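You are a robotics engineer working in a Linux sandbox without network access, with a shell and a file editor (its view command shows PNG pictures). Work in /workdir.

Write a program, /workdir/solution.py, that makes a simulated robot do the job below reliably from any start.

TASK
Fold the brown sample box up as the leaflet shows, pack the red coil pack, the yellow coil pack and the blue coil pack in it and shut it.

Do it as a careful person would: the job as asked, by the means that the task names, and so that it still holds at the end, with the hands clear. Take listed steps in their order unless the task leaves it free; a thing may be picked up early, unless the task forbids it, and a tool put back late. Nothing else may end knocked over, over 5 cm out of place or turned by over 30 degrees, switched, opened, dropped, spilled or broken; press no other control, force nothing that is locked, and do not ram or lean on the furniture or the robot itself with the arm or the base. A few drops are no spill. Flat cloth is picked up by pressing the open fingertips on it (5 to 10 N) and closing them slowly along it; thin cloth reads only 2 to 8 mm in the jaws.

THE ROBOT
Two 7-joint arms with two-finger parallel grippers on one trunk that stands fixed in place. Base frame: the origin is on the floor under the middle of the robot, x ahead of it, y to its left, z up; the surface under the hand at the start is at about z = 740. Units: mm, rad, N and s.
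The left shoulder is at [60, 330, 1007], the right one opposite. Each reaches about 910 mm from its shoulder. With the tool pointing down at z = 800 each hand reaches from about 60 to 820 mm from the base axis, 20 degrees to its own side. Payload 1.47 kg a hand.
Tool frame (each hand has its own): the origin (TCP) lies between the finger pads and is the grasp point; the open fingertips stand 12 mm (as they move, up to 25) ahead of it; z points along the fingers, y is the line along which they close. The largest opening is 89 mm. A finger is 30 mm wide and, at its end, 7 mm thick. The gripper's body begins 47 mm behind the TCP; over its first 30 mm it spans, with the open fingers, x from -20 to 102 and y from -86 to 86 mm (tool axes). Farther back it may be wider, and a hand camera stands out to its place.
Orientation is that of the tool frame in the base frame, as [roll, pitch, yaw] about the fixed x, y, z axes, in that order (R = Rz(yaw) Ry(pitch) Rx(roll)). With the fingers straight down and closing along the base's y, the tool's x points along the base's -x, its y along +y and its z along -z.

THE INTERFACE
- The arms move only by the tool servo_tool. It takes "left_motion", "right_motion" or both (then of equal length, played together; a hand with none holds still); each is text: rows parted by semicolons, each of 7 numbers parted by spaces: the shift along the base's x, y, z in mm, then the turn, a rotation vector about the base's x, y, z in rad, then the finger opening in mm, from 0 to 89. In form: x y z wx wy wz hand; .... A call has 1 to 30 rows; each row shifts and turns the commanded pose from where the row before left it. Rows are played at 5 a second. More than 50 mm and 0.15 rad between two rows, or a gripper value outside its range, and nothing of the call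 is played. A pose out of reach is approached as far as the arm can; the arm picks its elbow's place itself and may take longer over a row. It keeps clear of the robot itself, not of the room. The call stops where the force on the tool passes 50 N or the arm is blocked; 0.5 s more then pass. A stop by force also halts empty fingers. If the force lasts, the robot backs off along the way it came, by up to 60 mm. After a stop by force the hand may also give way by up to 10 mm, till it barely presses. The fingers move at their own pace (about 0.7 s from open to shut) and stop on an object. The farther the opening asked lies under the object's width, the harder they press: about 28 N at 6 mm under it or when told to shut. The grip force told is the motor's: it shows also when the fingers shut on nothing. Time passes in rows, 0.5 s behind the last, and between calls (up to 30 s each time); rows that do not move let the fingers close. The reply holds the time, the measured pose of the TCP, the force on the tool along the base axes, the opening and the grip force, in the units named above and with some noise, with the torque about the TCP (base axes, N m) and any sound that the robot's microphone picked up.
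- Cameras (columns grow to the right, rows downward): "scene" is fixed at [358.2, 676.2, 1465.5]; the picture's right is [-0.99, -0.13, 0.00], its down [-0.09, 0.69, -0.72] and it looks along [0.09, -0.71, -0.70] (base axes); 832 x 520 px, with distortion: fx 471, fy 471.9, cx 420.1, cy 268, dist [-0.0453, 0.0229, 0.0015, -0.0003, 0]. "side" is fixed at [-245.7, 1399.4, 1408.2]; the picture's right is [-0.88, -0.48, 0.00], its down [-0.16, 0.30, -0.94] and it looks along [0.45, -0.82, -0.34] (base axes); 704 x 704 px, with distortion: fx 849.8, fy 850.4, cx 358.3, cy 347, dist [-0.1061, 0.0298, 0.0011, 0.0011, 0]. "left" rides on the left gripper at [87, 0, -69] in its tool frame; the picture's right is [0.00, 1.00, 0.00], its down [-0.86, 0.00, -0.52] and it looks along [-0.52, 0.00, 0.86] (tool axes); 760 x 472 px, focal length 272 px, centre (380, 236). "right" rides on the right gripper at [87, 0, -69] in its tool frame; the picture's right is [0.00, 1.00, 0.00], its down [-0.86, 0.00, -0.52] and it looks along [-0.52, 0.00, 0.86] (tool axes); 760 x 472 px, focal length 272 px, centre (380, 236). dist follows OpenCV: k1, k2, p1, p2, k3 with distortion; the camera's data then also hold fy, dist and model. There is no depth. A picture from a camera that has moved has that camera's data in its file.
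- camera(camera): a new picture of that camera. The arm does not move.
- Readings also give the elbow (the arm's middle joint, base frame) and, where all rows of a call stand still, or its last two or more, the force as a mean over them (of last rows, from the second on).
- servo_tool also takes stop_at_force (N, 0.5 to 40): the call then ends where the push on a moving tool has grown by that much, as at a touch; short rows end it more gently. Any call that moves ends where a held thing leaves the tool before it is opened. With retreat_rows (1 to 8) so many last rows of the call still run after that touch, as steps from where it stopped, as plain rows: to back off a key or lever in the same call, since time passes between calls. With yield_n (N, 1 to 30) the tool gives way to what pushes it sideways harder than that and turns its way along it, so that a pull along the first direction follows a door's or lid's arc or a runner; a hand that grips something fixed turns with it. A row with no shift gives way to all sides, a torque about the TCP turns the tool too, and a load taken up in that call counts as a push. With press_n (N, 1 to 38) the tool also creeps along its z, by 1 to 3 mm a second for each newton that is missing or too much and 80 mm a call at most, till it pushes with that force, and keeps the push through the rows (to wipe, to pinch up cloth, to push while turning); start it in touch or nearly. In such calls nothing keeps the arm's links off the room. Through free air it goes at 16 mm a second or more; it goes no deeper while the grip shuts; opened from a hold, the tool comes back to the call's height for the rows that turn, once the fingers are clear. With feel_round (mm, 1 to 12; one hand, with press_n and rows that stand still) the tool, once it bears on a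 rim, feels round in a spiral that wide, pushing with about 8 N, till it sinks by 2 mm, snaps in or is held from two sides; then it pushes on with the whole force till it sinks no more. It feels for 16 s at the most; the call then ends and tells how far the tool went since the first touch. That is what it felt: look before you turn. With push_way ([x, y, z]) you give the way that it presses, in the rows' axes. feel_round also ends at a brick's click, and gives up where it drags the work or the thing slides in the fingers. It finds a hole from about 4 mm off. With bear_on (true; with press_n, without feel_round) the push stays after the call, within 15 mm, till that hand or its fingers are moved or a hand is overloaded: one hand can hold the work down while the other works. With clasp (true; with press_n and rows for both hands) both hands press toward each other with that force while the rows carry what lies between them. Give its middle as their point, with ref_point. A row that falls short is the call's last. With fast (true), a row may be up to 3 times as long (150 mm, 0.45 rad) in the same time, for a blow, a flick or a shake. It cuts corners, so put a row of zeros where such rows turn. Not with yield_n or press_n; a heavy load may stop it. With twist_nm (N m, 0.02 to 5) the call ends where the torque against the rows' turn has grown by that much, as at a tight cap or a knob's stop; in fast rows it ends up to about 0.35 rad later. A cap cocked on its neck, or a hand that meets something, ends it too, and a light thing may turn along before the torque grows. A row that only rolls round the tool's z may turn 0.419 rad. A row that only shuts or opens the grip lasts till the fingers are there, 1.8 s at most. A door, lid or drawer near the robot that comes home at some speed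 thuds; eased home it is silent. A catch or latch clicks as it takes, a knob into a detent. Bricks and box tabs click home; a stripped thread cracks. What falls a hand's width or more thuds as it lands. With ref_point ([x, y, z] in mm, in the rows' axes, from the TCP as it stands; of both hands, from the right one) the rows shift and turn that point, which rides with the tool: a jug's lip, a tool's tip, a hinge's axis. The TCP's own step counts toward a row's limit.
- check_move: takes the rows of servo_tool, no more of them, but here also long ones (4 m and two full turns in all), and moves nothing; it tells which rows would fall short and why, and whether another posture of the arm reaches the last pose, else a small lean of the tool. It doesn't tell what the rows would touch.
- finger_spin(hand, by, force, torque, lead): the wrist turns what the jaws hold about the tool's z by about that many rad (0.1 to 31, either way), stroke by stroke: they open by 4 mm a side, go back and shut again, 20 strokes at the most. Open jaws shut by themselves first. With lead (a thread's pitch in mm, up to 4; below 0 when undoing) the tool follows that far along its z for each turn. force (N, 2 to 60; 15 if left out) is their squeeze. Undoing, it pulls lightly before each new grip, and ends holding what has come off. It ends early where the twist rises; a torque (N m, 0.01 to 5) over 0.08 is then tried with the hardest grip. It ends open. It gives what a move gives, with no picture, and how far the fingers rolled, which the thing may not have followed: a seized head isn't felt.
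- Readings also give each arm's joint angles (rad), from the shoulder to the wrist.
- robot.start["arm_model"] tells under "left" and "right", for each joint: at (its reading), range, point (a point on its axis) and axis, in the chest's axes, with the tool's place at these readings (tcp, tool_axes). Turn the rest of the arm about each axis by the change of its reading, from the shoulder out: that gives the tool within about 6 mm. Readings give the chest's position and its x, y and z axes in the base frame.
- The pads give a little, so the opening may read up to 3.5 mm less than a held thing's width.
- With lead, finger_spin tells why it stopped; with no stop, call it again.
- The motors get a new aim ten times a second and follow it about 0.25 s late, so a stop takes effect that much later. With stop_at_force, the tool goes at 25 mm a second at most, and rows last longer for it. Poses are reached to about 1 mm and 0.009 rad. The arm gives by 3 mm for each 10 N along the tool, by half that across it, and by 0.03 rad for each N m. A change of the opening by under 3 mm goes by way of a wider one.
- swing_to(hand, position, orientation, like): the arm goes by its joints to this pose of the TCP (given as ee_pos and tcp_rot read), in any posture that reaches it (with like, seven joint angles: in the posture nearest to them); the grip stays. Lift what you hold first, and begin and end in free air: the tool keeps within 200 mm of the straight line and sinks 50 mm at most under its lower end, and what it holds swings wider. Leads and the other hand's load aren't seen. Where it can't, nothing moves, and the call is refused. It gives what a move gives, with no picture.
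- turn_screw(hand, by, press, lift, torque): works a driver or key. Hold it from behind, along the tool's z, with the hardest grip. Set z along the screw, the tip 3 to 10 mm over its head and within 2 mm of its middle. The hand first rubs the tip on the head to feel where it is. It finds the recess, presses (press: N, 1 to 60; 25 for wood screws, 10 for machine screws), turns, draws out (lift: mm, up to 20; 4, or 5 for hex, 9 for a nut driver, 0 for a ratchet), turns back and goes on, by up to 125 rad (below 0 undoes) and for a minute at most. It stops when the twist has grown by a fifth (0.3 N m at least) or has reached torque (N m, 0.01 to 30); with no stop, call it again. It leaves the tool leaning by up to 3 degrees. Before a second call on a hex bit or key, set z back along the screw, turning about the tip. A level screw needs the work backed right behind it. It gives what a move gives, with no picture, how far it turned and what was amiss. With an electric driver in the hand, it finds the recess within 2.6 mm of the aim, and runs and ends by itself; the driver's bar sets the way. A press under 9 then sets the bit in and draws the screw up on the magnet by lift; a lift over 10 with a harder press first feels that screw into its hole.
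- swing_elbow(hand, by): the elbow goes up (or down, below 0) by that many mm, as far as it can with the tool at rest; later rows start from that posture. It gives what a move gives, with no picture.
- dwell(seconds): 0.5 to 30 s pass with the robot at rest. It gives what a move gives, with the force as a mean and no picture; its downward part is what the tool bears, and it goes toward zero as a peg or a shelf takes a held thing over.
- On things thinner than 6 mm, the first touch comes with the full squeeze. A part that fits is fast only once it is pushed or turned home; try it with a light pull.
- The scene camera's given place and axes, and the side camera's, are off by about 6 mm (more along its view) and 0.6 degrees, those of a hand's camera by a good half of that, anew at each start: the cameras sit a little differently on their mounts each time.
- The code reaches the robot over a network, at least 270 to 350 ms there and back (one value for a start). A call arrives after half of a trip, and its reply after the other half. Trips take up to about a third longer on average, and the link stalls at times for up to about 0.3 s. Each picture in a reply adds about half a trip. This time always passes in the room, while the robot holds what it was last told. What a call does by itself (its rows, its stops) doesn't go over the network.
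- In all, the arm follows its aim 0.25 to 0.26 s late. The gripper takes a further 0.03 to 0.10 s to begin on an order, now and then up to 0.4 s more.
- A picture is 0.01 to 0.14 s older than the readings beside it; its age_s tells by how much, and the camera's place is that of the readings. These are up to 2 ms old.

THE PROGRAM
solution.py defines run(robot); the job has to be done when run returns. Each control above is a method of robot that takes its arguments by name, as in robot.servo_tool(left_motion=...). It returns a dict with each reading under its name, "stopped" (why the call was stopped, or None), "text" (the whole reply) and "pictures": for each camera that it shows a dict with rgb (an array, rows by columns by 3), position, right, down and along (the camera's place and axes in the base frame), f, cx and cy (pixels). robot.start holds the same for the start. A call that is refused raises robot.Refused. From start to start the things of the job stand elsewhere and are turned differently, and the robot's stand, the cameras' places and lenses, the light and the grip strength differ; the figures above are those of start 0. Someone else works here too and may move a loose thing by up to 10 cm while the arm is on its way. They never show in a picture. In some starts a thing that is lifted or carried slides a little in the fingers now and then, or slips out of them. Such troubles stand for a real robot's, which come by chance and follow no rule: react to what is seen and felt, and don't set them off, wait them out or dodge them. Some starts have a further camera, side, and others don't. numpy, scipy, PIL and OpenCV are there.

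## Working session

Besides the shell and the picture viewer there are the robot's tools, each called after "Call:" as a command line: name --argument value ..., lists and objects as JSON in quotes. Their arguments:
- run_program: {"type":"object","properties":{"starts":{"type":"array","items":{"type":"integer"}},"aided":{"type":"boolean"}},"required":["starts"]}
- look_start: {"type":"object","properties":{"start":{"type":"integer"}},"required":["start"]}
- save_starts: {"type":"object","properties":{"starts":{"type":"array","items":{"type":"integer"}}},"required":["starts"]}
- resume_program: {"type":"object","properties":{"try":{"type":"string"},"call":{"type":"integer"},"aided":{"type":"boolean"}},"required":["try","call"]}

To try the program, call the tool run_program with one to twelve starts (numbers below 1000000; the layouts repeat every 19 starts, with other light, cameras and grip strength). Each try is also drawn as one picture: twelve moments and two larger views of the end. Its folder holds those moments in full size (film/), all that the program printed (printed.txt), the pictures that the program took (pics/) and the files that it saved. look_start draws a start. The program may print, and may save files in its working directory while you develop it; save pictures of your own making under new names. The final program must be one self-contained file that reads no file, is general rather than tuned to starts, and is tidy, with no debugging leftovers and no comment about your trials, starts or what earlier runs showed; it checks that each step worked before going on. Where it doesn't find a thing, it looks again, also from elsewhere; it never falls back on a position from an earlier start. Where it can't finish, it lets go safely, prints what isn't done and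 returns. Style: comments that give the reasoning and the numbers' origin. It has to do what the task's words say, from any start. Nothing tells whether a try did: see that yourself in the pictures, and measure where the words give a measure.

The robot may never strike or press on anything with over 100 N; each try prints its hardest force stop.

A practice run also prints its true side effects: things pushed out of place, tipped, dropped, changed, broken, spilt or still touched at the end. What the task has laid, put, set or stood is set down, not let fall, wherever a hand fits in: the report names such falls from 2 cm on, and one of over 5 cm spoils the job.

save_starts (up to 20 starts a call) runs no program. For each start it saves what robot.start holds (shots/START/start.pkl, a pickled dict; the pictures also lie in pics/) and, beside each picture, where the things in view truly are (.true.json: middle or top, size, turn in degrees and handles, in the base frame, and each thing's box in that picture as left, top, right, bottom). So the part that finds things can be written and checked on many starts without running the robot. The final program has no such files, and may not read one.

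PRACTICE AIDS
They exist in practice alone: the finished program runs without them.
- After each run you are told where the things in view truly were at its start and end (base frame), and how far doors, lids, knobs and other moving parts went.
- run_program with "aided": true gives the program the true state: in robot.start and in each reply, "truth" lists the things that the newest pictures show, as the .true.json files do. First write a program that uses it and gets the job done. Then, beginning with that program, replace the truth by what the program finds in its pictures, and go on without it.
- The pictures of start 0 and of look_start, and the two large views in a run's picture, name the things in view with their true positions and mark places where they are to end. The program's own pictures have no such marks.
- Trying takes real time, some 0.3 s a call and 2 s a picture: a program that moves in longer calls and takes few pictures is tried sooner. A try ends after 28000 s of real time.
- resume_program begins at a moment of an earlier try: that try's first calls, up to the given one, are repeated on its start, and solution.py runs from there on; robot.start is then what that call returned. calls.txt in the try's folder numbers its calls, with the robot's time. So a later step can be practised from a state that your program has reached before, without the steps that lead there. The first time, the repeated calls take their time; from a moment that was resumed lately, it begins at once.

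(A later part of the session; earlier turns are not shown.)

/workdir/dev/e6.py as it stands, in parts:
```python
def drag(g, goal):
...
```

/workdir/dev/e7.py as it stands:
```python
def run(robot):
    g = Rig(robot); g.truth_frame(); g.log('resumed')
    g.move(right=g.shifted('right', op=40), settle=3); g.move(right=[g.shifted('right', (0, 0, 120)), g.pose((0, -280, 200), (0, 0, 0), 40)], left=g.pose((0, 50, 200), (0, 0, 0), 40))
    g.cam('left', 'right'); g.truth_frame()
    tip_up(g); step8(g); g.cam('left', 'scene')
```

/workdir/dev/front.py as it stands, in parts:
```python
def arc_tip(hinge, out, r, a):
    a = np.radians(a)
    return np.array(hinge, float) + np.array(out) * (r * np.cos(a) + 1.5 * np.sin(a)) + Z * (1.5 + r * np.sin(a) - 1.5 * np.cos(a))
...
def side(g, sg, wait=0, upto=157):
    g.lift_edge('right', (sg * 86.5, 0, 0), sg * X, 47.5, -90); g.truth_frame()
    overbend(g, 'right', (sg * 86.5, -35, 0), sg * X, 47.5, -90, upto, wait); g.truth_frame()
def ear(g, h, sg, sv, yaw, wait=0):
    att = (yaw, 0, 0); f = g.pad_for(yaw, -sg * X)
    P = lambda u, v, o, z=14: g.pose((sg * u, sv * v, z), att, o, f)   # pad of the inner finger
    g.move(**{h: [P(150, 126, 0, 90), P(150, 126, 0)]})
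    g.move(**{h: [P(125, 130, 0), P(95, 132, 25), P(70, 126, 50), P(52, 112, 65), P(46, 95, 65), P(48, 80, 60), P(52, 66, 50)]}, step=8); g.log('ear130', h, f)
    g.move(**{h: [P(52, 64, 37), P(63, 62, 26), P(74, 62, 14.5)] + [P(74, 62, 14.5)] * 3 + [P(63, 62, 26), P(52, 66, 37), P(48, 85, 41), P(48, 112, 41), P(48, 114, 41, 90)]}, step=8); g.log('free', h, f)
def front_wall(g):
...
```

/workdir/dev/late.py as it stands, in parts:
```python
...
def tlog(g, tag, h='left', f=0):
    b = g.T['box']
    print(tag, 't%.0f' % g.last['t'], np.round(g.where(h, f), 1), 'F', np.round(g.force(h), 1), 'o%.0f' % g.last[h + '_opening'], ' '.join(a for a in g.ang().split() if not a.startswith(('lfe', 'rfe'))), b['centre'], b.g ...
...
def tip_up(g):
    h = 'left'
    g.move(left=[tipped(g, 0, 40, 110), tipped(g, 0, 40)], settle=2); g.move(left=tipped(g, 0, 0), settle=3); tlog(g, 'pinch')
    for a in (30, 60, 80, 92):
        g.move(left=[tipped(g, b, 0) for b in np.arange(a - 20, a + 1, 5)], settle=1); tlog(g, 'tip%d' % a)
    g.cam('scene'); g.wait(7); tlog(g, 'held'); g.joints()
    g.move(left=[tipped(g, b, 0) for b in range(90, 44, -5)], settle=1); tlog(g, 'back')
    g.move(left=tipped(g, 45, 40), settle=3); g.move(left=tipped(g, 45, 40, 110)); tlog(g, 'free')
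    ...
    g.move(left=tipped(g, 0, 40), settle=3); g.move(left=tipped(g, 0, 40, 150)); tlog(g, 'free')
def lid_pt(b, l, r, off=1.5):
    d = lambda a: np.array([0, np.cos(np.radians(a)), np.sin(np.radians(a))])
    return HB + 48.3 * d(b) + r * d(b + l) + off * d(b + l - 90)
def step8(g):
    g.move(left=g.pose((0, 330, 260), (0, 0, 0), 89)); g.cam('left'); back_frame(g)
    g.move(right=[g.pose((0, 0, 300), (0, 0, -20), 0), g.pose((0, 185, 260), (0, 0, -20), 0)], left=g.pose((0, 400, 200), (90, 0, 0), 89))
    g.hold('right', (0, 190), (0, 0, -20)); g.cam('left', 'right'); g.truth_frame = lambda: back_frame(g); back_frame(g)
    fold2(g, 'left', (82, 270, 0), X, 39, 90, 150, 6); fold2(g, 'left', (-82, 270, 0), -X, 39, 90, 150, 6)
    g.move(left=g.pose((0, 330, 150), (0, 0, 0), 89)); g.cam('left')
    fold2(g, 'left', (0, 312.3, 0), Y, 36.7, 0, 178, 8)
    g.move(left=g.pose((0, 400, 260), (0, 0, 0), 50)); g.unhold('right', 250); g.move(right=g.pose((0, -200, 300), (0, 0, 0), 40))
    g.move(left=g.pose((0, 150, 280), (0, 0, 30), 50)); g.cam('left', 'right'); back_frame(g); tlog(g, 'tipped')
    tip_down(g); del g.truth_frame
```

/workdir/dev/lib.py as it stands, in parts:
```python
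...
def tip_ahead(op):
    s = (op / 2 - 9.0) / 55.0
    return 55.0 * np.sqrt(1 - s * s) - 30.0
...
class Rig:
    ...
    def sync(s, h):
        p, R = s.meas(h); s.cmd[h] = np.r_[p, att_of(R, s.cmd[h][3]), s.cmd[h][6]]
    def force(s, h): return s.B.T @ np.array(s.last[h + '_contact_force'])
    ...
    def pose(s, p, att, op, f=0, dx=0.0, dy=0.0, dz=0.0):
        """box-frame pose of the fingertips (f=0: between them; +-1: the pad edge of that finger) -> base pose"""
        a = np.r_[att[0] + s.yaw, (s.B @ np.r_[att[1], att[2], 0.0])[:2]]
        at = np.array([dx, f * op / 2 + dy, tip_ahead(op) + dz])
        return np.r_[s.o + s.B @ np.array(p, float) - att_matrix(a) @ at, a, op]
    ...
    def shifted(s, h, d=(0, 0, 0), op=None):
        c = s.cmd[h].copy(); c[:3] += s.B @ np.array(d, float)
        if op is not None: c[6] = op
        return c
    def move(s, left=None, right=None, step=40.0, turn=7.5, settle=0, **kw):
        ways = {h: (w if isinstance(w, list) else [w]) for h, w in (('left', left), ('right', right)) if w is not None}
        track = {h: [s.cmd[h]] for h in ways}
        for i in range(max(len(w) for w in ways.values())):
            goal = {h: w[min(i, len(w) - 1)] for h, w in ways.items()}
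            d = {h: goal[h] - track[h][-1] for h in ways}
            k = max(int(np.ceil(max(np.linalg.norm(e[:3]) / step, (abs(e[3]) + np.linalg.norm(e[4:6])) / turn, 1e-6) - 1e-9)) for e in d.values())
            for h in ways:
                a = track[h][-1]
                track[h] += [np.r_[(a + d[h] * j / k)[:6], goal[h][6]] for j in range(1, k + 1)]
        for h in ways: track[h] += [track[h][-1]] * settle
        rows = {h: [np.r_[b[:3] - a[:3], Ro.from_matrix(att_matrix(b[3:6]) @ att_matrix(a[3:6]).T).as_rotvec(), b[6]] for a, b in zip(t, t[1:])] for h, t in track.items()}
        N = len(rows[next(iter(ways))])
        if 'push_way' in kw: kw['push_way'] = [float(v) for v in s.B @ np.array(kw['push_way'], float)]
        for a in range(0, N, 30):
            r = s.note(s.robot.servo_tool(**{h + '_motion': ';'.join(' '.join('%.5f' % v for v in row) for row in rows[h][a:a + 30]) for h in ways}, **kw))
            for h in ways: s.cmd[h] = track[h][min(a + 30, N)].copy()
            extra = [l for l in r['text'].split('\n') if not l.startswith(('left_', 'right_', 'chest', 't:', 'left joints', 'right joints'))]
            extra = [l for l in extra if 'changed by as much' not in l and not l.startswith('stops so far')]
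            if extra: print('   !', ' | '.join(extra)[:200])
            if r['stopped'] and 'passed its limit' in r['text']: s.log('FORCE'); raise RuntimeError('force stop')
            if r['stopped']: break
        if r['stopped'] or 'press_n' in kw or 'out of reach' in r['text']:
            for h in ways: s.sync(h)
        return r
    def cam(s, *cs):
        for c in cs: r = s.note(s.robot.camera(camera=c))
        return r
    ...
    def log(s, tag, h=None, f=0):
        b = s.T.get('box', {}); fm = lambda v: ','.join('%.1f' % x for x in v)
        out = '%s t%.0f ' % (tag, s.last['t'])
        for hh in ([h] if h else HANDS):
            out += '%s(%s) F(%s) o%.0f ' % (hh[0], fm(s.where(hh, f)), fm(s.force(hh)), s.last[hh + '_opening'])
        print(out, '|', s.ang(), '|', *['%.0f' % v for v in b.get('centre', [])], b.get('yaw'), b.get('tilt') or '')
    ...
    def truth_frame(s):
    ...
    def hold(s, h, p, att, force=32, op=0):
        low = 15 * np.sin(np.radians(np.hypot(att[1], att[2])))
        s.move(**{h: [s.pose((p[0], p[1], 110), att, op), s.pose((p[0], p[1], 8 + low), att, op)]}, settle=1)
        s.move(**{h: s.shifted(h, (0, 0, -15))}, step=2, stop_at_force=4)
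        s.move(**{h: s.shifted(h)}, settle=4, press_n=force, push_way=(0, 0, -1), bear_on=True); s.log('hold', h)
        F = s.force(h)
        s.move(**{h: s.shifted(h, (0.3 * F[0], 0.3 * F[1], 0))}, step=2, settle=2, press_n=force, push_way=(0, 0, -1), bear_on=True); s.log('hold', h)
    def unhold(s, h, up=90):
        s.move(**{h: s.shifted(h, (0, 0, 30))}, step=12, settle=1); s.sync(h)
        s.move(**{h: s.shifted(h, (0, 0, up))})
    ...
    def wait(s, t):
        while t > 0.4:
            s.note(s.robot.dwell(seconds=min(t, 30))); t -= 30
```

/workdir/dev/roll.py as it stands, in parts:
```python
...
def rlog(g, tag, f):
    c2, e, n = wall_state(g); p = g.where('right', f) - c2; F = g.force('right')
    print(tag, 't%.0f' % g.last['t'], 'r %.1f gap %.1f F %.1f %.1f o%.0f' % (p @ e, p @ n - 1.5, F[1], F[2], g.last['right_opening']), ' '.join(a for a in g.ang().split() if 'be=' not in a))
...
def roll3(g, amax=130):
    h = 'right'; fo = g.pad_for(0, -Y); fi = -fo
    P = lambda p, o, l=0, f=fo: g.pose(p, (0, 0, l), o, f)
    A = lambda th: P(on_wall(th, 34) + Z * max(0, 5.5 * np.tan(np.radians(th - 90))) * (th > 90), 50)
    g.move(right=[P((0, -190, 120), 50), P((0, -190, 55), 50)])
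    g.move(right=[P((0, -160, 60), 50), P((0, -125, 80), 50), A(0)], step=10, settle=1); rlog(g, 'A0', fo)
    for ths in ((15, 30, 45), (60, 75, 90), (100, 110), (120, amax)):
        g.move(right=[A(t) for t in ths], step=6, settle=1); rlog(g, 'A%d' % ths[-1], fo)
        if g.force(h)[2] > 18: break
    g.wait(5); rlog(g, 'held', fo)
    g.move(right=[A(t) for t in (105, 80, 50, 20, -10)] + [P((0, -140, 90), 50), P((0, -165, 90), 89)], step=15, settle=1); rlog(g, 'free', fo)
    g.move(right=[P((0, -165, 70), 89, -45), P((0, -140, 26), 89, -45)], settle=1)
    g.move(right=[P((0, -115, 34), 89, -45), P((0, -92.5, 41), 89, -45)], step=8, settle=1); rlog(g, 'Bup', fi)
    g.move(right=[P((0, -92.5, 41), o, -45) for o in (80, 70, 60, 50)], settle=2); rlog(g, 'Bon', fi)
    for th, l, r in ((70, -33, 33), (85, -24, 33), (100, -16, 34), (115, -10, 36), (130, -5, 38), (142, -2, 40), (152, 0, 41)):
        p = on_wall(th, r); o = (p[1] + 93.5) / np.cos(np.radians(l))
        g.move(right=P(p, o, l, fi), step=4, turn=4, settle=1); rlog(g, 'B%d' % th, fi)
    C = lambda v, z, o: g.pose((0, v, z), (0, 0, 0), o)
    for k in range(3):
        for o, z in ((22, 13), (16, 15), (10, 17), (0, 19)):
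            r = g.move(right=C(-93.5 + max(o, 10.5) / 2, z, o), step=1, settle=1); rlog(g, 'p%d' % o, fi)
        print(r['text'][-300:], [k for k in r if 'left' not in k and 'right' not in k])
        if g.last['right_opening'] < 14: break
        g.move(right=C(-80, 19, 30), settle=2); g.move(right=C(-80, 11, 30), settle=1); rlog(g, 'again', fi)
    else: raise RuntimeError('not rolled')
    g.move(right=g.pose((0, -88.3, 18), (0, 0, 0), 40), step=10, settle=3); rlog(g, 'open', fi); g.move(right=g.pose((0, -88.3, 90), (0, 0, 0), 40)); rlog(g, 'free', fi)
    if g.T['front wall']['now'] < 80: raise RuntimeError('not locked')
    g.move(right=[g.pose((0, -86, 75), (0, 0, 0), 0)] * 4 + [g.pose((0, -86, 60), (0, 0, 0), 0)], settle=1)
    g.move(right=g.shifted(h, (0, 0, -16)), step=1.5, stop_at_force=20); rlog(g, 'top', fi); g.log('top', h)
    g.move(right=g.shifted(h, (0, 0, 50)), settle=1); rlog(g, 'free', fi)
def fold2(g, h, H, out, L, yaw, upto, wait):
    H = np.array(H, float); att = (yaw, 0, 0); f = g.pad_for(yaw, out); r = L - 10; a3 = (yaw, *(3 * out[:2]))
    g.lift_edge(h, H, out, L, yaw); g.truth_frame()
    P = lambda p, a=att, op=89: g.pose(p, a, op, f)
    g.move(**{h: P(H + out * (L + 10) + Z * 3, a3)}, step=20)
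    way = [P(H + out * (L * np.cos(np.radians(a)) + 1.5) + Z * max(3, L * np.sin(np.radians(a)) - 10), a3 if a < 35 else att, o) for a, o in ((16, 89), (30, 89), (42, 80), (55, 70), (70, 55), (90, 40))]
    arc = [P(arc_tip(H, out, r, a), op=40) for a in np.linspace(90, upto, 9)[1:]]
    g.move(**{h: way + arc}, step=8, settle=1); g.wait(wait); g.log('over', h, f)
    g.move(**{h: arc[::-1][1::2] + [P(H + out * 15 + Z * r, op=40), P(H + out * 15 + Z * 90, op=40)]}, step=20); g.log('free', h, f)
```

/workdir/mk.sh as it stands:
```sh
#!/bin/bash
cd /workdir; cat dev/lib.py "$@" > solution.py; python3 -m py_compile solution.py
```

```bash
cd /workdir; python3 - <<'E'
s=open('dev/lib.py').read()
s=s.replace("""            if r['stopped']: break
""","""            if r['stopped'] and 'held thing left' in r['text'] and not carry and 'press_n' not in kw and 'stop_at_force' not in kw:
                done = a + int(r['text'].split('stopped in row ')[1].split()[0])
                for h in ways: s.sync(h)
                return s.move(**{h: track[h][min(done, N):] for h in ways}, step=50, turn=8.5, **kw)
            if r['stopped']: break
""").replace("settle=0, **kw):","settle=0, carry=False, **kw):")
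open('dev/lib.py','w').write(s)
s=open('dev/roll.py').read()
a=s.index("    for k in range(3):\n        for o, z"); b=s.index("def fold2")
s=s[:a]+'''    for k in range(3):
        g.move(right=C(-78.5, 10, 30), step=3, settle=1); rlog(g, 'low', fi)
        for o, z in ((23, 11), (16, 14), (10, 17), (0, 19)):
            r = g.move(right=C(-93.5 + max(o, 10.5) / 2, z, o), step=1.5, settle=1); rlog(g, 'p%d' % o, fi)
        if g.last['right_opening'] < 14: break
        g.move(right=C(-80, 19, 30), settle=2)
    else: raise RuntimeError('not rolled')
    r = g.move(right=C(-88.3, 15, 0), step=1, settle=1); rlog(g, 'pull', fi)
    g.move(right=C(-88.3, 18, 40), step=10, settle=3); rlog(g, 'open', fi); g.move(right=C(-88.3, 80, 40))
    if g.T['front wall']['now'] < 80: raise RuntimeError('not locked')
    g.move(right=[C(-85, 75, 0)] * 4 + [C(-85, 60, 0)], settle=1)
    g.move(right=g.shifted(h, (0, 0, -20)), step=1.5, stop_at_force=35); rlog(g, 'top', fi); g.log('top', h)
    g.move(right=g.shifted(h, (0, 0, 50)), settle=1); rlog(g, 'free', fi)
'''+s[b:]
s=s.replace("def fold2(g, h, H, out, L, yaw, upto, wait):","def fold2(g, h, H, out, L, yaw, upto, wait, lean=0):")
s=s.replace("arc = [P(arc_tip(H, out, r, a), op=40) for a","arc = [P(arc_tip(H, out, r, a), (yaw, *(out[:2] * lean * (a - 90) / (upto - 90))), op=40) for a")
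open('dev/roll.py','w').write(s)
s=open('dev/late.py').read()
s=s.replace("(0, 0, -20)","(0, 0, -23)").replace("g.hold('right', (0, 190)","g.hold('right', (0, 178)").replace("0, 178, 8)","0, 178, 8, 15)").replace("g.pose((0, -200, 300), (0, 0, 0), 40)","[g.pose((0, 0, 300), (0, 0, -10), 40), g.pose((0, -380, 300), (0, 0, 0), 40)]")
s+='''
def pack(g, name, u):
    h = 'right'; t = g.T[name + ' coil pack']; yaw = (t['yaw'] - g.yaw + 120) % 180 - 120
    c = g.B.T @ (np.array(t['centre']) - g.o); P = lambda p, z, o, a=yaw: g.pose((p[0], p[1], z), (a, 0, 0), o)
    g.move(right=[P(c, 120, 52), P(c, 16, 52)], settle=2); g.move(right=P(c, 17, 0) + np.r_[0, 0, tip_ahead(34) - tip_ahead(0), 0, 0, 0, 0], settle=3); g.log('grip', h)
    g.move(right=P(c, 120, 0), carry=True); print(g.robot.dwell(seconds=2)['right_contact_force'])
    g.move(right=[P((u, 5), 120, 0, -90), P((u, 5), 22, 0, -90)], step=30, carry=True, settle=1); g.log('over', h)
    g.move(right=g.shifted(h, (0, 0, -14)), step=2, stop_at_force=4, carry=True); g.log('down', h)
    g.move(right=g.shifted(h, op=40), settle=3); g.move(right=g.shifted(h, (0, 0, 110))); print(g.B.T @ (np.array(g.T[name + ' coil pack']['centre']) - g.o))
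def shut(g):
    g.move(right=[g.pose((0, -88.3, 120), (0, 0, 0), 40), g.pose((0, -88.3, 22), (0, 0, 0), 40)], settle=2); g.move(right=g.pose((0, -88.3, 22), (0, 0, 0), 0), settle=3)
    P = lambda b, l, r, lean: g.pose(lid_pt(b, l, r, 1.5 + 6 * np.cos(np.radians(b + l - 90 - lean)) * (b + l - 90 - lean < 90)), (0, 0, lean), 0)
    b0 = g.T['back wall']['now']
    g.move(left=[g.pose((0, 380, 260), (0, 0, 30), 0), P(b0 - 20, 0, 185, 45), P(b0 - 10, 0, 158, 45)]); tlog(g, 'behind')
    g.move(left=[P(b, 5, 158, 45) for b in np.linspace(b0 - 5, 88, 8)], step=20, settle=1); tlog(g, 'up')
    g.move(left=[P(91, l, 158 - l / 5, 45) for l in (5, 15, 25, 30)], step=15, settle=1); tlog(g, 'l30')
    g.move(right=g.shifted('right', op=40), settle=3); g.move(right=[g.shifted('right', (0, 0, 40)), g.pose((0, -250, 120), (0, 0, 0), 40)], step=15); g.cam('right'); tlog(g, 'let go')
    for l in (40, 50, 60, 68, 74, 78, 82, 86, 90):
        g.move(left=P(91, l - 1, 158 - l / 5, min(45, (90 - l) * 0.9)), step=8, settle=1); tlog(g, 'c%d' % l)
        if l in (60, 78): g.cam('right', 'scene')
        if g.force('left')[2] > 20: break
    g.move(left=g.shifted('left', (0, 0, -10)), step=1.5, stop_at_force=15); tlog(g, 'press')
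    g.wait(10); tlog(g, 'held')
    for dz in (3, 5, 10, 20, 60): g.move(left=g.shifted('left', (0, 0, dz)), step=5, settle=2); tlog(g, 'free')
    g.wait(5); g.cam('left', 'right', 'scene'); tlog(g, 'end')
'''
open('dev/late.py','w').write(s)
s=open('dev/e6.py').read()
open('dev/drag.py','w').write(s[:s.index('def lid_pt')])
open('dev/e7.py','w').write('''
def run(robot):
    g = Rig(robot); g.truth_frame()
    if g.o[0] > 450: drag(g, (420, 195, 0))
    g.move(left=g.pose((0, 50, 200), (90, 0, 25), 0), right=g.pose((100, -10, 200), (-90, 0, 0), 89))
    g.hold('left', (0, 60), (90, 0, 28)); g.cam('right')
    side(g, 1, 7, 167); side(g, -1, 7, 163)
    ear(g, 'right', 1, -1, -90); ear(g, 'right', -1, -1, -90)
    g.move(right=g.pose((0, -120, 150), (0, 0, 0), 89)); g.cam('right'); g.truth_frame()
    front_wall(g); roll3(g)
    g.move(right=[g.pose((0, -88.3, 110), (0, 0, 0), 40), g.pose((0, -88.3, 22), (0, 0, 0), 40)], settle=2); g.move(right=g.pose((0, -88.3, 22), (0, 0, 0), 0), settle=3)
    g.unhold('left'); g.move(left=g.pose((0, 110, 150), (90, 0, 0), 70)); g.cam('left'); g.truth_frame()
    ear(g, 'left', 1, 1, 90); ear(g, 'left', -1, 1, 90)
    g.move(right=g.shifted('right', op=40), settle=3); g.move(right=[g.shifted('right', (0, 0, 120)), g.pose((0, -380, 300), (0, 0, 0), 40)]); g.move(left=g.pose((0, 50, 200), (0, 0, 0), 40))
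    g.cam('left', 'right'); g.truth_frame()
    tip_up(g); step8(g)
    g.move(left=g.pose((0, 100, 330), (0, 0, 0), 40)); g.cam('left', 'scene', 'right'); g.truth_frame(); g.move(left=g.pose((0, 380, 300), (0, 0, 0), 40))
    for name, u in (('red', 47), ('yellow', 0), ('blue', -47)): pack(g, name, u)
    g.cam('right'); g.truth_frame(); shut(g)
''')
E
./mk.sh dev/front.py dev/roll.py dev/drag.py dev/late.py dev/e7.py
```

```text
(no output)
```

Call:
run_program --starts '[0,17]' --aided true

```text
start 0: the program ran to its end; ended at 573 s after 225 calls; force stops 0; side effects: none; picture: runs/024_start0/film.png
truly, at the start (base frame, mm): brown sample box middle [401.0, 12.0, 741.0], turned -7.0 degrees; red coil pack middle [563.0, -335.0, 757.0], turned 69.0 degrees; brown sample box inside top [401.0, 13.0, 743.0], turned -7.0 degrees; yellow coil pack middle [503.0, -308.0, 757.0], turned 64.0 degrees; blue coil pack middle [442.0, -282.0, 757.0], turned 68.0 degrees; sample board middle [503.0, -308.0, 743.0], turned 67.0 degrees; brown sample box back wall middle [415.0, 126.0, 741.0], turned to -0.0 degrees (shut 90.0, open 0.0); brown sample box left side middle [291.0, 25.0, 741.0], turned to 0.0 degrees (shut 90.0, open 0.0); brown sample box right side middle [511.0, -2.0, 741.0], turned to 0.0 degrees (shut 90.0, open 0.0); brown sample box left back ear middle [305.0, 140.0, 741.0], turned to 0.0 degrees (shut 90.0, open 0.0); brown sample box front wall middle [386.0, -103.0, 741.0], turned to -0.0 degrees (shut 90.0, open 0.0); brown sample box right back ear middle [525.0, 112.0, 741.0], turned to 0.0 degrees (shut 90.0, open 0.0); brown sample box wall top middle [383.0, -131.0, 741.0], turned to -0.0 degrees (shut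 90.0, open 0.0); brown sample box left front ear middle [277.0, -91.0, 741.0], turned to -0.0 degrees (shut 90.0, open 0.0); brown sample box right front ear middle [496.0, -119.0, 741.0], turned to -0.0 degrees (shut 90.0, open 0.0); brown sample box inner wall middle [380.0, -157.0, 741.0], turned to 0.0 degrees (shut 90.0, open 0.0)
truly, at the end (base frame, mm): brown sample box middle [410.0, 12.0, 741.0], turned -7.0 degrees; red coil pack middle [457.0, 13.0, 754.0], turned 82.0 degrees; brown sample box inside top [410.0, 14.0, 743.0], turned -7.0 degrees; yellow coil pack middle [411.0, 18.0, 754.0], turned 82.0 degrees; blue coil pack middle [365.0, 25.0, 754.0], turned 83.0 degrees; brown sample box wall top middle [399.0, -75.0, 790.0], turned to 89.3 degrees (shut 90.0, open 0.0); brown sample box lid middle [411.0, 17.0, 786.0], turned to 92.0 degrees (shut 90.0, open 0.0); brown sample box inner wall middle [399.0, -72.0, 766.0], turned to 89.9 degrees (shut 90.0, open 0.0); brown sample box lid flap middle [400.0, -64.0, 763.0], turned to 102.6 degrees (shut 90.0, open 0.0); brown sample box front wall middle [398.0, -79.0, 766.0], turned to 89.4 degrees (shut 90.0, open 0.0); brown sample box left front ear middle [342.0, -68.0, 766.0], turned to 89.6 degrees (shut 90.0, open 0.0); brown sample box right front ear middle [456.0, -83.0, 766.0], turned to 89.6 degrees (shut 90.0, open 0.0); brown sample box left lid wing middle [328.0, 25.0, 767.0], turned to 87.8 degrees (shut 90.0, open 0.0); brown sample box right lid wing middle [492.0, 4.0, 767.0], turned to 87.8 degrees (shut 90.0, open 0.0); brown sample box left side middle [324.0, 23.0, 766.0], turned to 89.5 degrees (shut 90.0, open 0.0); brown sample box right side middle [496.0, 1.0, 766.0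], turned to 89.7 degrees (shut 90.0, open 0.0)
truly, parts that move: brown sample box back wall turns from 90 (shut) to 0 (open) degrees: -0 at the start, -0 to 90.5 on the way, 90.5 at the end; brown sample box left side turns from 90 (shut) to 0 (open) degrees: 0 at the start, 0 to 152.3 on the way, 89.5 at the end; brown sample box right side turns from 90 (shut) to 0 (open) degrees: 0 at the start, 0 to 150.7 on the way, 89.7 at the end; brown sample box left back ear turns from 90 (shut) to 0 (open) degrees: 0 at the start, -50.5 to 137.8 on the way, 90 at the end; brown sample box front wall turns from 90 (shut) to 0 (open) degrees: -0 at the start, -0 to 90.6 on the way, 89.4 at the end; brown sample box right back ear turns from 90 (shut) to 0 (open) degrees: 0 at the start, -43.9 to 138.6 on the way, 90 at the end; brown sample box wall top turns from 90 (shut) to 0 (open) degrees: -0 at the start, -1.6 to 98.3 on the way, 89.3 at the end; brown sample box left front ear turns from 90 (shut) to 0 (open) degrees: -0 at the start, -50.5 to 138.8 on the way, 89.6 at the end
9 iw=90 lbe=90? llw=86 ls=90 lid=47 lf=103 rbe=90? rlw=87 rs=90 wt=89 [410.0, 12.0, 741.0] -7.0 0
c60 t529 [ -0.  -32.9 127.1] F [0.2 1.5 0.5] o0 bw=90? fw=89 iw=90 lbe=90? llw=87 ls=90 lid=58 lf=103 rbe=90? rlw=88 rs=90 wt=89 [410.0, 12.0, 741.0] -7.0 0
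c68 t533 [ -1.2 -41.9 107. ] F [-0.2  0.4  1. ] o0 bw=90? fw=89 iw=90 lbe=90? llw=88 ls=90 lid=67 lf=103 rbe=90? rlw=88 rs=90 wt=89 [410.0, 12.0, 741.0] -7.0 0
c74 t534 [ -1.2 -46.   91.6] F [ 0.1 -0.3 -0.2] o0 bw=90? fw=89 iw=90 lbe=90? llw=88 ls=90 lid=73 lf=103 rbe=90? rlw=88 rs=90 wt=89 [410.0, 12.0, 741.0] -7.0 0
c78 t536 [ -1.5 -48.2  81.3] F [-0.6  0.1  1.4] o0 bw=90? fw=89 iw=90 lbe=90? llw=88 ls=90 lid=77 lf=103 rbe=90? rlw=88 rs=90 wt=89 [410.0, 13.0, 741.0] -7.0 0
c82 t538 [ -0.6 -49.4  71.4] F [0.1 0.8 0.5] o0 bw=90? fw=89 iw=90 lbe=90? llw=88 ls=90 lid=81 lf=103 rbe=90? rlw=88 rs=90 wt=89 [410.0, 13.0, 741.0] -7.0 0
c86 t540 [ -1.1 -50.4  60.2] F [ 0.1 -0.2  0.4] o0 bw=90? fw=89 iw=90 lbe=90? llw=88 ls=90 lid=86 lf=103 rbe=90? rlw=88 rs=90 wt=89 [410.0, 13.0, 741.0] -7.0 0
c90 t542 [ -0.8 -49.8  50.2] F [ 0.1 -0.3  0.7] o0 bw=90? fw=89 iw=90 lbe=90? llw=88 ls=90 lid=90 lf=103 rbe=90? rlw=88 rs=90 wt=89 [410.0, 13.0, 741.0] -7.0 0
press t544 [ -0.3 -50.1  44.8] F [-1.6  3.5  9.1] o0 bw=90? fw=89 iw=90 lbe=90? llw=88 ls=90 lid=92 lf=103 rbe=90? rlw=88 rs=90 wt=89 [410.0, 13.0, 741.0] -7.0 0
held t555 [ -0.1 -50.4  44.8] F [-1.1  2.1  9.9] o0 bw=90? fw=89 iw=90 lbe=90? llw=88 ls=90 lid=92 lf=103 rbe=90? rlw=88 rs=90 wt=89 [410.0, 12.0, 741.0] -7.0 0
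free t556 [ -0.1 -50.4  44.9] F [-0.1  1.4  4. ] o0 bw=90? fw=89 iw=90 lbe=90? llw=88 ls=90 lid=92 lf=103 rbe=90? rlw=88 rs=90 wt=89 [410.0, 12.0, 741.0] -7.0 0
free t558 [ -0.9 -50.2  47.2] F [-0.2  0.4  0.5] o0 bw=90? fw=89 iw=90 lbe=90? llw=88 ls=90 lid=92 lf=103 rbe=90? rlw=88 rs=90 wt=89 [410.0, 12.0, 741.0] -7.0 0
free t560 [ -0.9 -50.2  57.7] F [ 0.5 -0.4 -1. ] o0 bw=90? fw=89 iw=90 lbe=90? llw=88 ls=90 lid=92 lf=103 rbe=90? rlw=88 rs=90 wt=89 [410.0, 12.0, 741.0] -7.0 0
free t562 [ -1.3 -49.8  77.8] F [-0.2 -0.1 -0.1] o0 bw=90? fw=89 iw=90 lbe=90? llw=88 ls=90 lid=92 lf=103 rbe=90? rlw=88 rs=90 wt=89 [410.0, 12.0, 741.0] -7.0 0
free t565 [ -1.  -49.7 137.9] F [-0.1  0.4 -0.5] o0 bw=90? fw=89 iw=90 lbe=90? llw=88 ls=90 lid=92 lf=103 rbe=90? rlw=88 rs=90 wt=89 [410.0, 12.0, 741.0] -7.0 0
end t571 [ -1.1 -49.7 137.7] F [ 0.2  0.6 -0.6] o0 bw=90? fw=89 iw=90 lbe=90? llw=88 ls=90 lid=92 lf=103 rbe=90? rlw=88 rs=90 wt=89 [410.0, 12.0, 741.0] -7.0 0

start 17: the program ran to its end; ended at 570 s after 227 calls; force stops 0; side effects: sample box flap is still touched; picture: runs/024_start17/film.png
truly, at the start (base frame, mm): brown sample box middle [491.0, 174.0, 741.0], turned 14.0 degrees; red coil pack middle [554.0, -221.0, 757.0], turned 72.0 degrees; brown sample box inside top [491.0, 175.0, 743.0], turned 14.0 degrees; yellow coil pack middle [491.0, -198.0, 757.0], turned 67.0 degrees; blue coil pack middle [429.0, -176.0, 757.0], turned 71.0 degrees; sample board middle [491.0, -198.0, 743.0], turned 70.0 degrees; brown sample box left side middle [384.0, 148.0, 741.0], turned to 0.0 degrees (shut 90.0, open 0.0); brown sample box front wall middle [518.0, 61.0, 741.0], turned to -0.0 degrees (shut 90.0, open 0.0); brown sample box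 left front ear middle [411.0, 34.0, 741.0], turned to -0.0 degrees (shut 90.0, open 0.0); brown sample box wall top middle [525.0, 35.0, 741.0], turned to -0.0 degrees (shut 90.0, open 0.0); brown sample box inner wall middle [531.0, 8.0, 741.0], turned to 0.0 degrees (shut 90.0, open 0.0); brown sample box left back ear middle [357.0, 260.0, 741.0], turned to 0.0 degrees (shut 90.0, open 0.0); brown sample box back wall middle [464.0, 286.0, 741.0], turned to -0.0 degrees (shut 90.0, open 0.0); brown sample box right side middle [599.0, 200.0, 741.0], turned to 0.0 degrees (shut 90.0, open 0.0); brown sample box right front ear middle [626.0, 85.0, 741.0], turned to -0.0 degrees (shut 90.0, open 0.0); brown sample box right back ear middle [572.0, 312.0, 741.0], turned to 0.0 degrees (shut 90.0, open 0.0)
truly, at the end (base frame, mm): brown sample box middle [435.0, 101.0, 741.0], turned 1.0 degrees; red coil pack middle [482.0, 118.0, 754.0], turned 92.0 degrees; brown sample box inside top [435.0, 103.0, 743.0], turned 1.0 degrees; yellow coil pack middle [436.0, 115.0, 754.0], turned 92.0 degrees; blue coil pack middle [388.0, 119.0, 754.0], turned 91.0 degrees; brown sample box lid flap middle [434.0, 131.0, 968.0], turned to -0.2 degrees (shut 90.0, open 0.0); brown sample box lid middle [433.0, 169.0, 870.0], turned to 30.5 degrees (shut 90.0, open 0.0); brown sample box wall top middle [437.0, 13.0, 790.0], turned to 84.8 degrees (shut 90.0, open 0.0); brown sample box right lid wing middle [521.0, 153.0, 866.0], turned to 74.8 degrees (shut 90.0, open 0.0); brown sample box left lid wing middle [350.0, 149.0, 866.0], turned to 84.8 degrees (shut 90.0, open 0.0); brown sample box front wall middle [437.0, 9.0, 766.0], turned to 89.4 degrees (shut 90.0, open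 0.0); brown sample box inner wall middle [437.0, 17.0, 766.0], turned to 94.3 degrees (shut 90.0, open 0.0); brown sample box left front ear middle [379.0, 12.0, 766.0], turned to 89.6 degrees (shut 90.0, open 0.0); brown sample box right front ear middle [494.0, 14.0, 766.0], turned to 89.7 degrees (shut 90.0, open 0.0); brown sample box back wall middle [433.0, 197.0, 765.0], turned to 80.7 degrees (shut 90.0, open 0.0); sample board middle [491.0, -198.0, 743.0], turned 70.0 degrees
truly, parts that move: brown sample box left side turns from 90 (shut) to 0 (open) degrees: 0 at the start, 0 to 148.2 on the way, 89.4 at the end; brown sample box front wall turns from 90 (shut) to 0 (open) degrees: -0 at the start, -0 to 91 on the way, 89.4 at the end; brown sample box left front ear turns from 90 (shut) to 0 (open) degrees: -0 at the start, -34.3 to 136.5 on the way, 89.6 at the end; brown sample box wall top turns from 90 (shut) to 0 (open) degrees: -0 at the start, -0 to 97.3 on the way, 84.8 at the end; brown sample box inner wall turns from 90 (shut) to 0 (open) degrees: 0 at the start, 0 to 109.8 on the way, 94.3 at the end; brown sample box left back ear turns from 90 (shut) to 0 (open) degrees: 0 at the start, -34.2 to 138.4 on the way, 89.7 at the end; brown sample box back wall turns from 90 (shut) to 0 (open) degrees: -0 at the start, -0.1 to 90.7 on the way, 80.7 at the end; brown sample box right side turns from 90 (shut) to 0 (open) degrees: 0 at the start, 0 to 146 on the way, 88.9 at the end
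5 ls=89 lid=-1 rbe=84? rlw=79 rs=89 wt=86 [429.0, 187.0, 742.0] 0.0 0
up t520 [  1.2  91.2 205.4] F [-0.1  0.8  0.8] o0 bw=35? fw=90 iw=95 lbe=85? llw=85 ls=89 lid=6 rbe=84? rlw=79 rs=89 wt=86 [429.0, 190.0, 742.0] 0.0 0
l30 t523 [ -0.6  18.4 182.3] F [-0.5  0.8 -0.6] o0 bw=35? fw=90 iw=95 lbe=85? llw=85 ls=89 lid=30 rbe=84? rlw=79 rs=89 wt=86 [428.0, 190.0, 742.0] 0.0 0
let go t528 [ -0.5  18.6 182.7] F [-1.   1.2  0.2] o0 bw=90 fw=89 iw=94? lbe=90 llw=85 ls=89 lid=29 rbe=90 rlw=79 rs=89 wt=85 [428.0, 190.0, 741.0] 0.0 0
c40 t531 [  1.5  -0.6 167.1] F [0.3 1.2 0. ] o0 bw=90 fw=89? iw=94 lbe=90 llw=85 ls=89 lid=38 rbe=90 rlw=79 rs=89 wt=85 [428.0, 190.0, 741.0] 0.0 0
c50 t532 [  0.6 -18.5 148.8] F [-0.1  1.5  2. ] o0 bw=90 fw=89? iw=94 lbe=90 llw=85 ls=89 lid=42 rbe=90 rlw=78 rs=89 wt=85 [429.0, 167.0, 741.0] 0.0 0
c60 t534 [  1.5 -32.6 128.6] F [0.  1.5 6.3] o0 bw=90 fw=89 iw=94? lbe=90 llw=85 ls=89 lid=42 rbe=90 rlw=76 rs=89 wt=85 [431.0, 135.0, 741.0] 1.0 0
c68 t537 [  2.8 -40.  114.9] F [-3.6  8.1 14.8] o0 bw=91 fw=89 iw=94? lbe=90 llw=85 ls=89 lid=42 rbe=90 rlw=75 rs=89 wt=85 [434.0, 116.0, 741.0] 2.0 0
c74 t539 [  6.5 -42.  108.3] F [-5.3 10.7 31.7] o0 bw=91 fw=89 iw=94? lbe=93 llw=85 ls=89 lid=42 rbe=93 rlw=75 rs=88 wt=85 [435.0, 109.0, 741.0] 2.0 0
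press t541 [  7.9 -41.2 105.5] F [-0.6  1.   1. ] o0 bw=90 fw=89 iw=94 lbe=90 llw=85 ls=89? lid=41 rbe=90 rlw=75 rs=89 wt=85 [435.0, 102.0, 741.0] 1.0 0
held t552 [  8.5 -40.8 105.6] F [-0.9  1.   1.8] o0 bw=90 fw=89 iw=94 lbe=90 llw=85 ls=89? lid=41 rbe=90 rlw=75 rs=89 wt=85 [435.0, 102.0, 741.0] 1.0 0
free t553 [  7.5 -41.  108.8] F [-0.1  1.4  0.8] o0 bw=90 fw=89 iw=94 lbe=90 llw=85 ls=89? lid=39 rbe=90 rlw=75 rs=89 wt=85 [435.0, 101.0, 741.0] 1.0 0
free t555 [  7.5 -40.6 114.1] F [ 0.1  0.9 -0.6] o0 bw=90 fw=89 iw=94 lbe=90 llw=85 ls=89? lid=37 rbe=90 rlw=75 rs=89? wt=85 [435.0, 101.0, 741.0] 1.0 0
free t556 [  7.1 -40.7 124.4] F [-0.4  0.3  0.9] o0 bw=90 fw=89 iw=94 lbe=90 llw=85 ls=89? lid=33 rbe=90 rlw=75 rs=89? wt=85 [435.0, 101.0, 741.0] 1.0 0
free t558 [  8.1 -40.7 144.6] F [ 0.6 -0.   0.9] o0 bw=87 fw=89 iw=94 lbe=90? llw=85 ls=89? lid=32 rbe=89 rlw=75 rs=89? wt=85 [435.0, 101.0, 741.0] 1.0 0
free t562 [  9.6 -41.7 204.5] F [-0.9  0.6  0.3] o0 bw=81 fw=89 iw=94 lbe=90? llw=85 ls=89? lid=30 rbe=89? rlw=75 rs=89? wt=85 [435.0, 101.0, 741.0] 1.0 0
end t568 [  9.5 -41.6 204.3] F [0.6 0.7 1. ] o0 bw=81 fw=89 iw=94 lbe=90? llw=85 ls=89? lid=30 rbe=89? rlw=75 rs=89? wt=85 [435.0, 101.0, 741.0] 1.0 0
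```

```bash
cd /workdir; sed -E 's/ (lfe|rfe|lbe|rbe|ls|rs|fw)=[0-9-]+\??//g' runs/024_start17/printed.txt | cut -c1-170 | awk '/^low/{p=1} p' | grep -v -E "^c[0-9]|^free t5|^ear|^over t4[6-9]" | head -80; echo; grep -E "^(low|p[0-9]|pull|open|top|   ! )" runs/024_start0/printed.txt | cut -c1-120
```

```text
low t201 r 43.6 gap -0.9 F 1.7 0.6 o31 iw=54 wt=97
p23 t203 r 41.2 gap -1.3 F 2.1 -1.7 o24 iw=63 wt=96
p16 t205 r 37.6 gap -0.2 F 5.4 -2.8 o20 bw=1 iw=80 wt=85
p10 t206 r 36.0 gap -0.1 F 3.3 -3.9 o15 bw=2 iw=99 wt=73
p0 t208 r 34.7 gap -0.7 F -0.4 -5.1 o9 bw=2 iw=110 wt=70
pull t210 r 37.4 gap -0.7 F 0.3 -4.5 o9 bw=1 iw=109 wt=71
open t211 r 32.8 gap 13.8 F -0.4 0.1 o40 iw=103 wt=76
   ! heard: click, click
top t218 r -0.8 gap -1.5 F -3.3 16.2 o0 iw=95 wt=84
top t218 r(0.7,-84.4,51.1) F(-4.7,-3.3,16.2) o0  | iw=95 wt=84 | 425 192 741 0.0 
free t220 r -41.9 gap -0.6 F 0.2 0.2 o0 iw=93 wt=86
free t242 l(48.1,112.0,90.8) F(-0.3,0.8,0.6) o41  | iw=95 wt=86 | 426 193 742 0.0 
free t256 l(-47.6,113.7,90.9) F(-0.3,0.3,-0.3) o41  | iw=95 wt=86 | 426 193 742 0.0 
pinch t271 [  0.1 -88.3  21.2] F [-0.  -0.2 -0.3] o10 iw=95 wt=86 [426.0, 193.0, 742.0] 0.0 0
tip30 t273 [ -0.4 -56.2 106.6] F [-0.9  0.2  1.9] o10 bw=22 iw=95 lid=5 wt=86 [425.0, 206.0, 788.0] 0.0 27
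tip60 t275 [  1.3  16.2 166.6] F [0.4 0.3 1.4] o10 bw=55 iw=95 lid=3 wt=86 [427.0, 239.0, 822.0] 0.0 58
tip80 t277 [  0.4  73.8 184.8] F [-1.2 -0.2  2.2] o10 bw=74 iw=95 lid=4 wt=86 [426.0, 265.0, 834.0] 0.0 78
tip92 t280 [  1.5 113.3 181.5] F [-0.3 -0.4  2.9] o10 bw=90 iw=95 wt=86 [427.0, 285.0, 834.0] 0.0 91
held t288 [  1.5 113.3 181.5] F [-0.4  0.   2.5] o10 bw=90 iw=95 wt=86 [427.0, 285.0, 834.0] 0.0 91
   q left [-22  29 -16 122  61 114 -68] [225.0, 411.3, 1238.5]
   q right [ 89 -32 -52 117 -25  85  43] [100.3, -456.9, 1273.8]
back t291 [  0.4 -24.6 143.9] F [ 0.2 -0.3 -0.6] o10 bw=45 iw=95 wt=86 [427.0, 216.0, 807.0] 0.0 45
free t295 [ -3.3  39.  205.2] F [-0.5 -0.9  0.4] o40 bw=37 iw=94 wt=85 [427.0, 207.0, 796.0] 0.0 37
   ! right hand out of reach, approached as far as the arm can: row 17 (row 17: the arm is stretched; short by 30.0 mm and 0.0 rad)
hold t310 r(-0.6,179.9,3.1) F(-5.8,-13.1,29.3) o0  | bw=37 iw=94 wt=85 | 427 208 796 0.0 37
hold t312 r(-0.5,180.0,3.1) F(-1.4,-6.8,30.9) o0  | bw=37 iw=94 wt=85 | 427 208 796 0.0 37
 edge t319 l(120.9,270.0,0.6) F(5.7,1.2,-0.4) o89  | bw=37 iw=94 wt=85 | 427 208 796 0.0 37
 first t321 l(118.8,270.8,11.8) F(12.9,1.3,-1.6) o89  | bw=37 iw=94 rlw=17 wt=85 | 427 208 796 0.0 37
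 lifted t324 l(106.3,270.7,30.7) F(9.7,1.2,3.2) o89  | bw=37 iw=94 rlw=49 wt=85 | 427 208 796 0.0 37
 let go t326 l(126.7,270.8,25.2) F(-0.5,0.2,0.3) o89  | bw=37 iw=94 rlw=20 wt=85 | 427 208 796 0.0 37
over t338 l(61.5,270.6,21.1) F(1.8,-0.9,4.7) o41  | bw=37 iw=94 rlw=136 wt=85 | 427 208 797 0.0 37
free t342 l(98.2,270.2,88.6) F(0.6,0.2,-0.2) o40  | bw=37 iw=94 rlw=80 wt=85 | 427 208 796 0.0 37
 edge t347 l(-119.1,271.0,3.0) F(-4.8,0.4,7.2) o89  | bw=37 iw=94 rlw=80 wt=85 | 427 208 796 0.0 37
 first t349 l(-88.7,270.0,10.2) F(0.3,0.1,1.1) o88  | bw=37 iw=94 rlw=80 wt=85 | 427 208 796 0.0 37
 let go t351 l(-135.8,270.8,18.6) F(-0.2,-0.1,-0.2) o88  | bw=37 iw=94 rlw=80 wt=85 | 427 208 796 0.0 37
SLIPPED
 edge t356 l(-121.7,270.4,0.5) F(-4.8,-0.5,3.8) o89  | bw=37 iw=94 rlw=80 wt=85 | 427 208 796 0.0 37
 first t358 l(-120.9,270.5,5.3) F(-15.2,5.1,-0.7) o89  | bw=37 iw=94 llw=8 rlw=80 wt=85 | 427 208 796 0.0 37
 lifted t361 l(-113.1,270.4,23.8) F(-13.4,3.1,1.4) o89  | bw=37 iw=94 llw=36 rlw=80 wt=85 | 427 208 796 0.0 37
 let go t363 l(-127.3,270.8,25.8) F(0.7,0.1,0.3) o89  | bw=37 iw=94 llw=13 rlw=80 wt=85 | 427 208 796 0.0 37
over t375 l(-59.4,269.0,18.1) F(-2.5,-2.1,3.0) o42  | bw=37 iw=94 llw=144 rlw=80 wt=85 | 427 208 796 0.0 37
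free t378 l(-96.2,270.3,89.5) F(0.2,-0.8,0.6) o40  | bw=37 iw=94 llw=85 rlw=80 wt=85 | 427 209 796 0.0 37
 edge t387 l(2.5,346.2,3.2) F(0.0,3.5,6.2) o89  | bw=37 iw=94 llw=85 rlw=80 wt=85 | 427 209 796 0.0 37
 first t389 l(1.9,318.4,9.7) F(0.6,8.4,-1.7) o87  | bw=37 iw=94 llw=85 rlw=80 wt=85 | 427 209 796 0.0 37
 lifted t392 l(2.1,307.3,25.0) F(-1.4,9.5,0.1) o87  | bw=37 iw=94 llw=85 rlw=80 wt=85 | 427 209 796 0.0 37
 let go t394 l(0.9,360.0,25.6) F(-0.1,0.3,0.1) o88  | bw=37 iw=94 llw=85 rlw=80 wt=85 | 427 209 796 0.0 37
over t408 l(1.7,284.5,4.1) F(-0.7,-0.3,2.2) o40  | bw=37 iw=94 llw=85 rlw=80 wt=85 | 427 209 796 0.0 37
free t411 l(0.9,327.5,88.2) F(-0.4,0.4,-0.3) o40  | bw=37 iw=94 llw=85 rlw=80 wt=85 | 427 209 796 0.0 37
   ! right hand out of reach, approached as far as the arm can: row 7 (row 7: the arm is stretched; short by 13.0 mm and 0.0 rad)
stale
tipped t423 [  1.6 148.7 279.3] F [0.1 0.8 0.7] o50 bw=37? iw=94 llw=85 rlw=79 wt=85 [427.0, 208.0, 795.0] 0.0 36
pinch t429 [  0.2 -43.7 123.5] F [-1.2 -1.1  2.1] o10 bw=37 iw=95 llw=85? lid=-1 rlw=79? wt=86 [427.0, 207.0, 796.0] 0.0 36
down t433 [  0.4 -90.2  20.9] F [-0.1  0.3  5.3] o10 bw=35 iw=95 llw=85? lid=-1 rlw=79? wt=86 [428.0, 190.0, 742.0] 0.0 0
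free t437 [ -0.7 -90.2 150.8] F [ 0.1  0.4 -0.3] o40 bw=35 iw=94 llw=85 lid=-1? rlw=79? wt=85 [428.0, 189.0, 741.0] 0.0 0
grip t450 r(125.1,-413.1,16.0) F(0.0,0.3,-0.8) o33  | bw=35 iw=94 llw=85 lid=-1 rlw=79 wt=85 | 428 189 741 0.0 
[-0.1, 0.4, -0.3]
over t459 r(46.9,4.0,20.8) F(-0.9,0.0,-0.3) o33  | bw=35 iw=94 llw=85? lid=-1? rlw=79 wt=85 | 428 189 741 0.0 
down t462 r(47.1,4.4,10.7) F(-0.2,-0.4,3.4) o33  | bw=35 iw=94 llw=85? lid=-1? rlw=79 wt=85 | 428 189 741 0.0 
[47.5292188   5.76227091 14.        ]
grip t470 r(61.2,-390.4,16.5) F(0.0,0.2,0.1) o34  | bw=35? iw=94 llw=85 lid=-1 rlw=79 wt=85 | 428 189 741 0.0 
[0.4, 0.2, -0.5]
down t481 r(1.0,3.5,17.4) F(-0.8,-0.5,0.6) o34  | bw=35 iw=94 llw=85? lid=-1 rlw=79? wt=85 | 428 189 741 0.0 
[ 0.52428614  5.02994219 14.        ]
grip t490 r(-1.2,-365.4,17.4) F(-0.1,-0.1,0.5) o34  | bw=35? iw=94 llw=85 lid=-1 rlw=79 wt=85 | 428 189 741 0.0 
[0.0, 0.4, -0.6]
down t501 r(-46.2,6.0,17.6) F(-0.6,0.0,-0.3) o34  | bw=35 iw=94 llw=85 lid=-1? rlw=79? wt=85 | 428 189 741 0.0 
[-46.47495174   5.29759727  14.        ]
behind t515 [  1.4 282.7  90.7] F [1.  7.6 5.8] o0 bw=35? iw=95 llw=85 lid=-1 rlw=79 wt=86 [429.0, 187.0, 742.0] 0.0 0
up t520 [  1.2  91.2 205.4] F [-0.1  0.8  0.8] o0 bw=35? iw=95 llw=85 lid=6 rlw=79 wt=86 [429.0, 190.0, 742.0] 0.0 0
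l30 t523 [ -0.6  18.4 182.3] F [-0.5  0.8 -0.6] o0 bw=35? iw=95 llw=85 lid=30 rlw=79 wt=86 [428.0, 190.0, 742.0] 0.0 0
let go t528 [ -0.5  18.6 182.7] F [-1.   1.2  0.2] o0 bw=90 iw=94? llw=85 lid=29 rlw=79 wt=85 [428.0, 190.0, 741.0] 0.0 0
press t541 [  7.9 -41.2 105.5] F [-0.6  1.   1. ] o0 bw=90 iw=94 llw=85 lid=41 rlw=75 wt=85 [435.0, 102.0, 741.0] 1.0 0
held t552 [  8.5 -40.8 105.6] F [-0.9  1.   1.8] o0 bw=90 iw=94 llw=85 lid=41 rlw=75 wt=85 [435.0, 102.0, 741.0] 1.0 0
end t568 [  9.5 -41.6 204.3] F [0.6 0.7 1. ] o0 bw=81 iw=94 llw=85 lid=30 rlw=75 wt=85 [435.0, 101.0, 741.0] 1.0 0

   ! stopped in row 3 (right hand): the held thing left the tool; the commanded pose is now the measured one
   ! stopped in row 3 (right hand): the held thing left the tool; the commanded pose is now the measured one
   ! stopped in row 3 (right hand): the held thing left the tool; the commanded pose is now the measured one
low t202 r 43.1 gap -1.0 F 0.3 3.4 o31 fw=90 iw=53 lfe=90 ls=90 rfe=90 rs=90 wt=97
p23 t204 r 41.8 gap -0.9 F 5.1 -0.3 o24 fw=89 iw=62 lfe=90 ls=90 rfe=90 rs=90 wt=97
p16 t206 r 39.0 gap -0.2 F 5.8 -3.1 o20 bw=1 fw=89 iw=81 lfe=90 ls=90 rfe=90 rs=90 wt=84
p10 t207 r 36.2 gap -0.1 F 6.2 -3.9 o14 bw=2 fw=89 iw=102 lfe=90 ls=90 rfe=90 rs=90 wt=71
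p0 t209 r 35.7 gap -0.8 F 4.3 -5.1 o9 bw=2 fw=90 iw=110 lfe=90 ls=90 rfe=90 rs=90 wt=70
pull t211 r 38.3 gap -0.9 F 0.7 -4.6 o9 bw=1 fw=90 iw=109 lfe=90 ls=90 rfe=90 rs=90 wt=71
open t212 r 33.0 gap 14.1 F -0.2 -0.7 o40 fw=90 iw=102 lfe=90 ls=90 rfe=90 rs=90 wt=78
   ! heard: click, click
top t220 r -0.9 gap -1.2 F -4.2 19.3 o0 fw=91 iw=85 lfe=90 ls=90 rfe=90 rs=90 wt=94
top t220 r(1.5,-84.1,50.0) F(-4.9,-4.2,19.3) o0  | fw=91 iw=85 lbe=-25 lfe=90 ls=90 rbe=-19 rfe=90 rs=90 wt=94 | 407 10 
```

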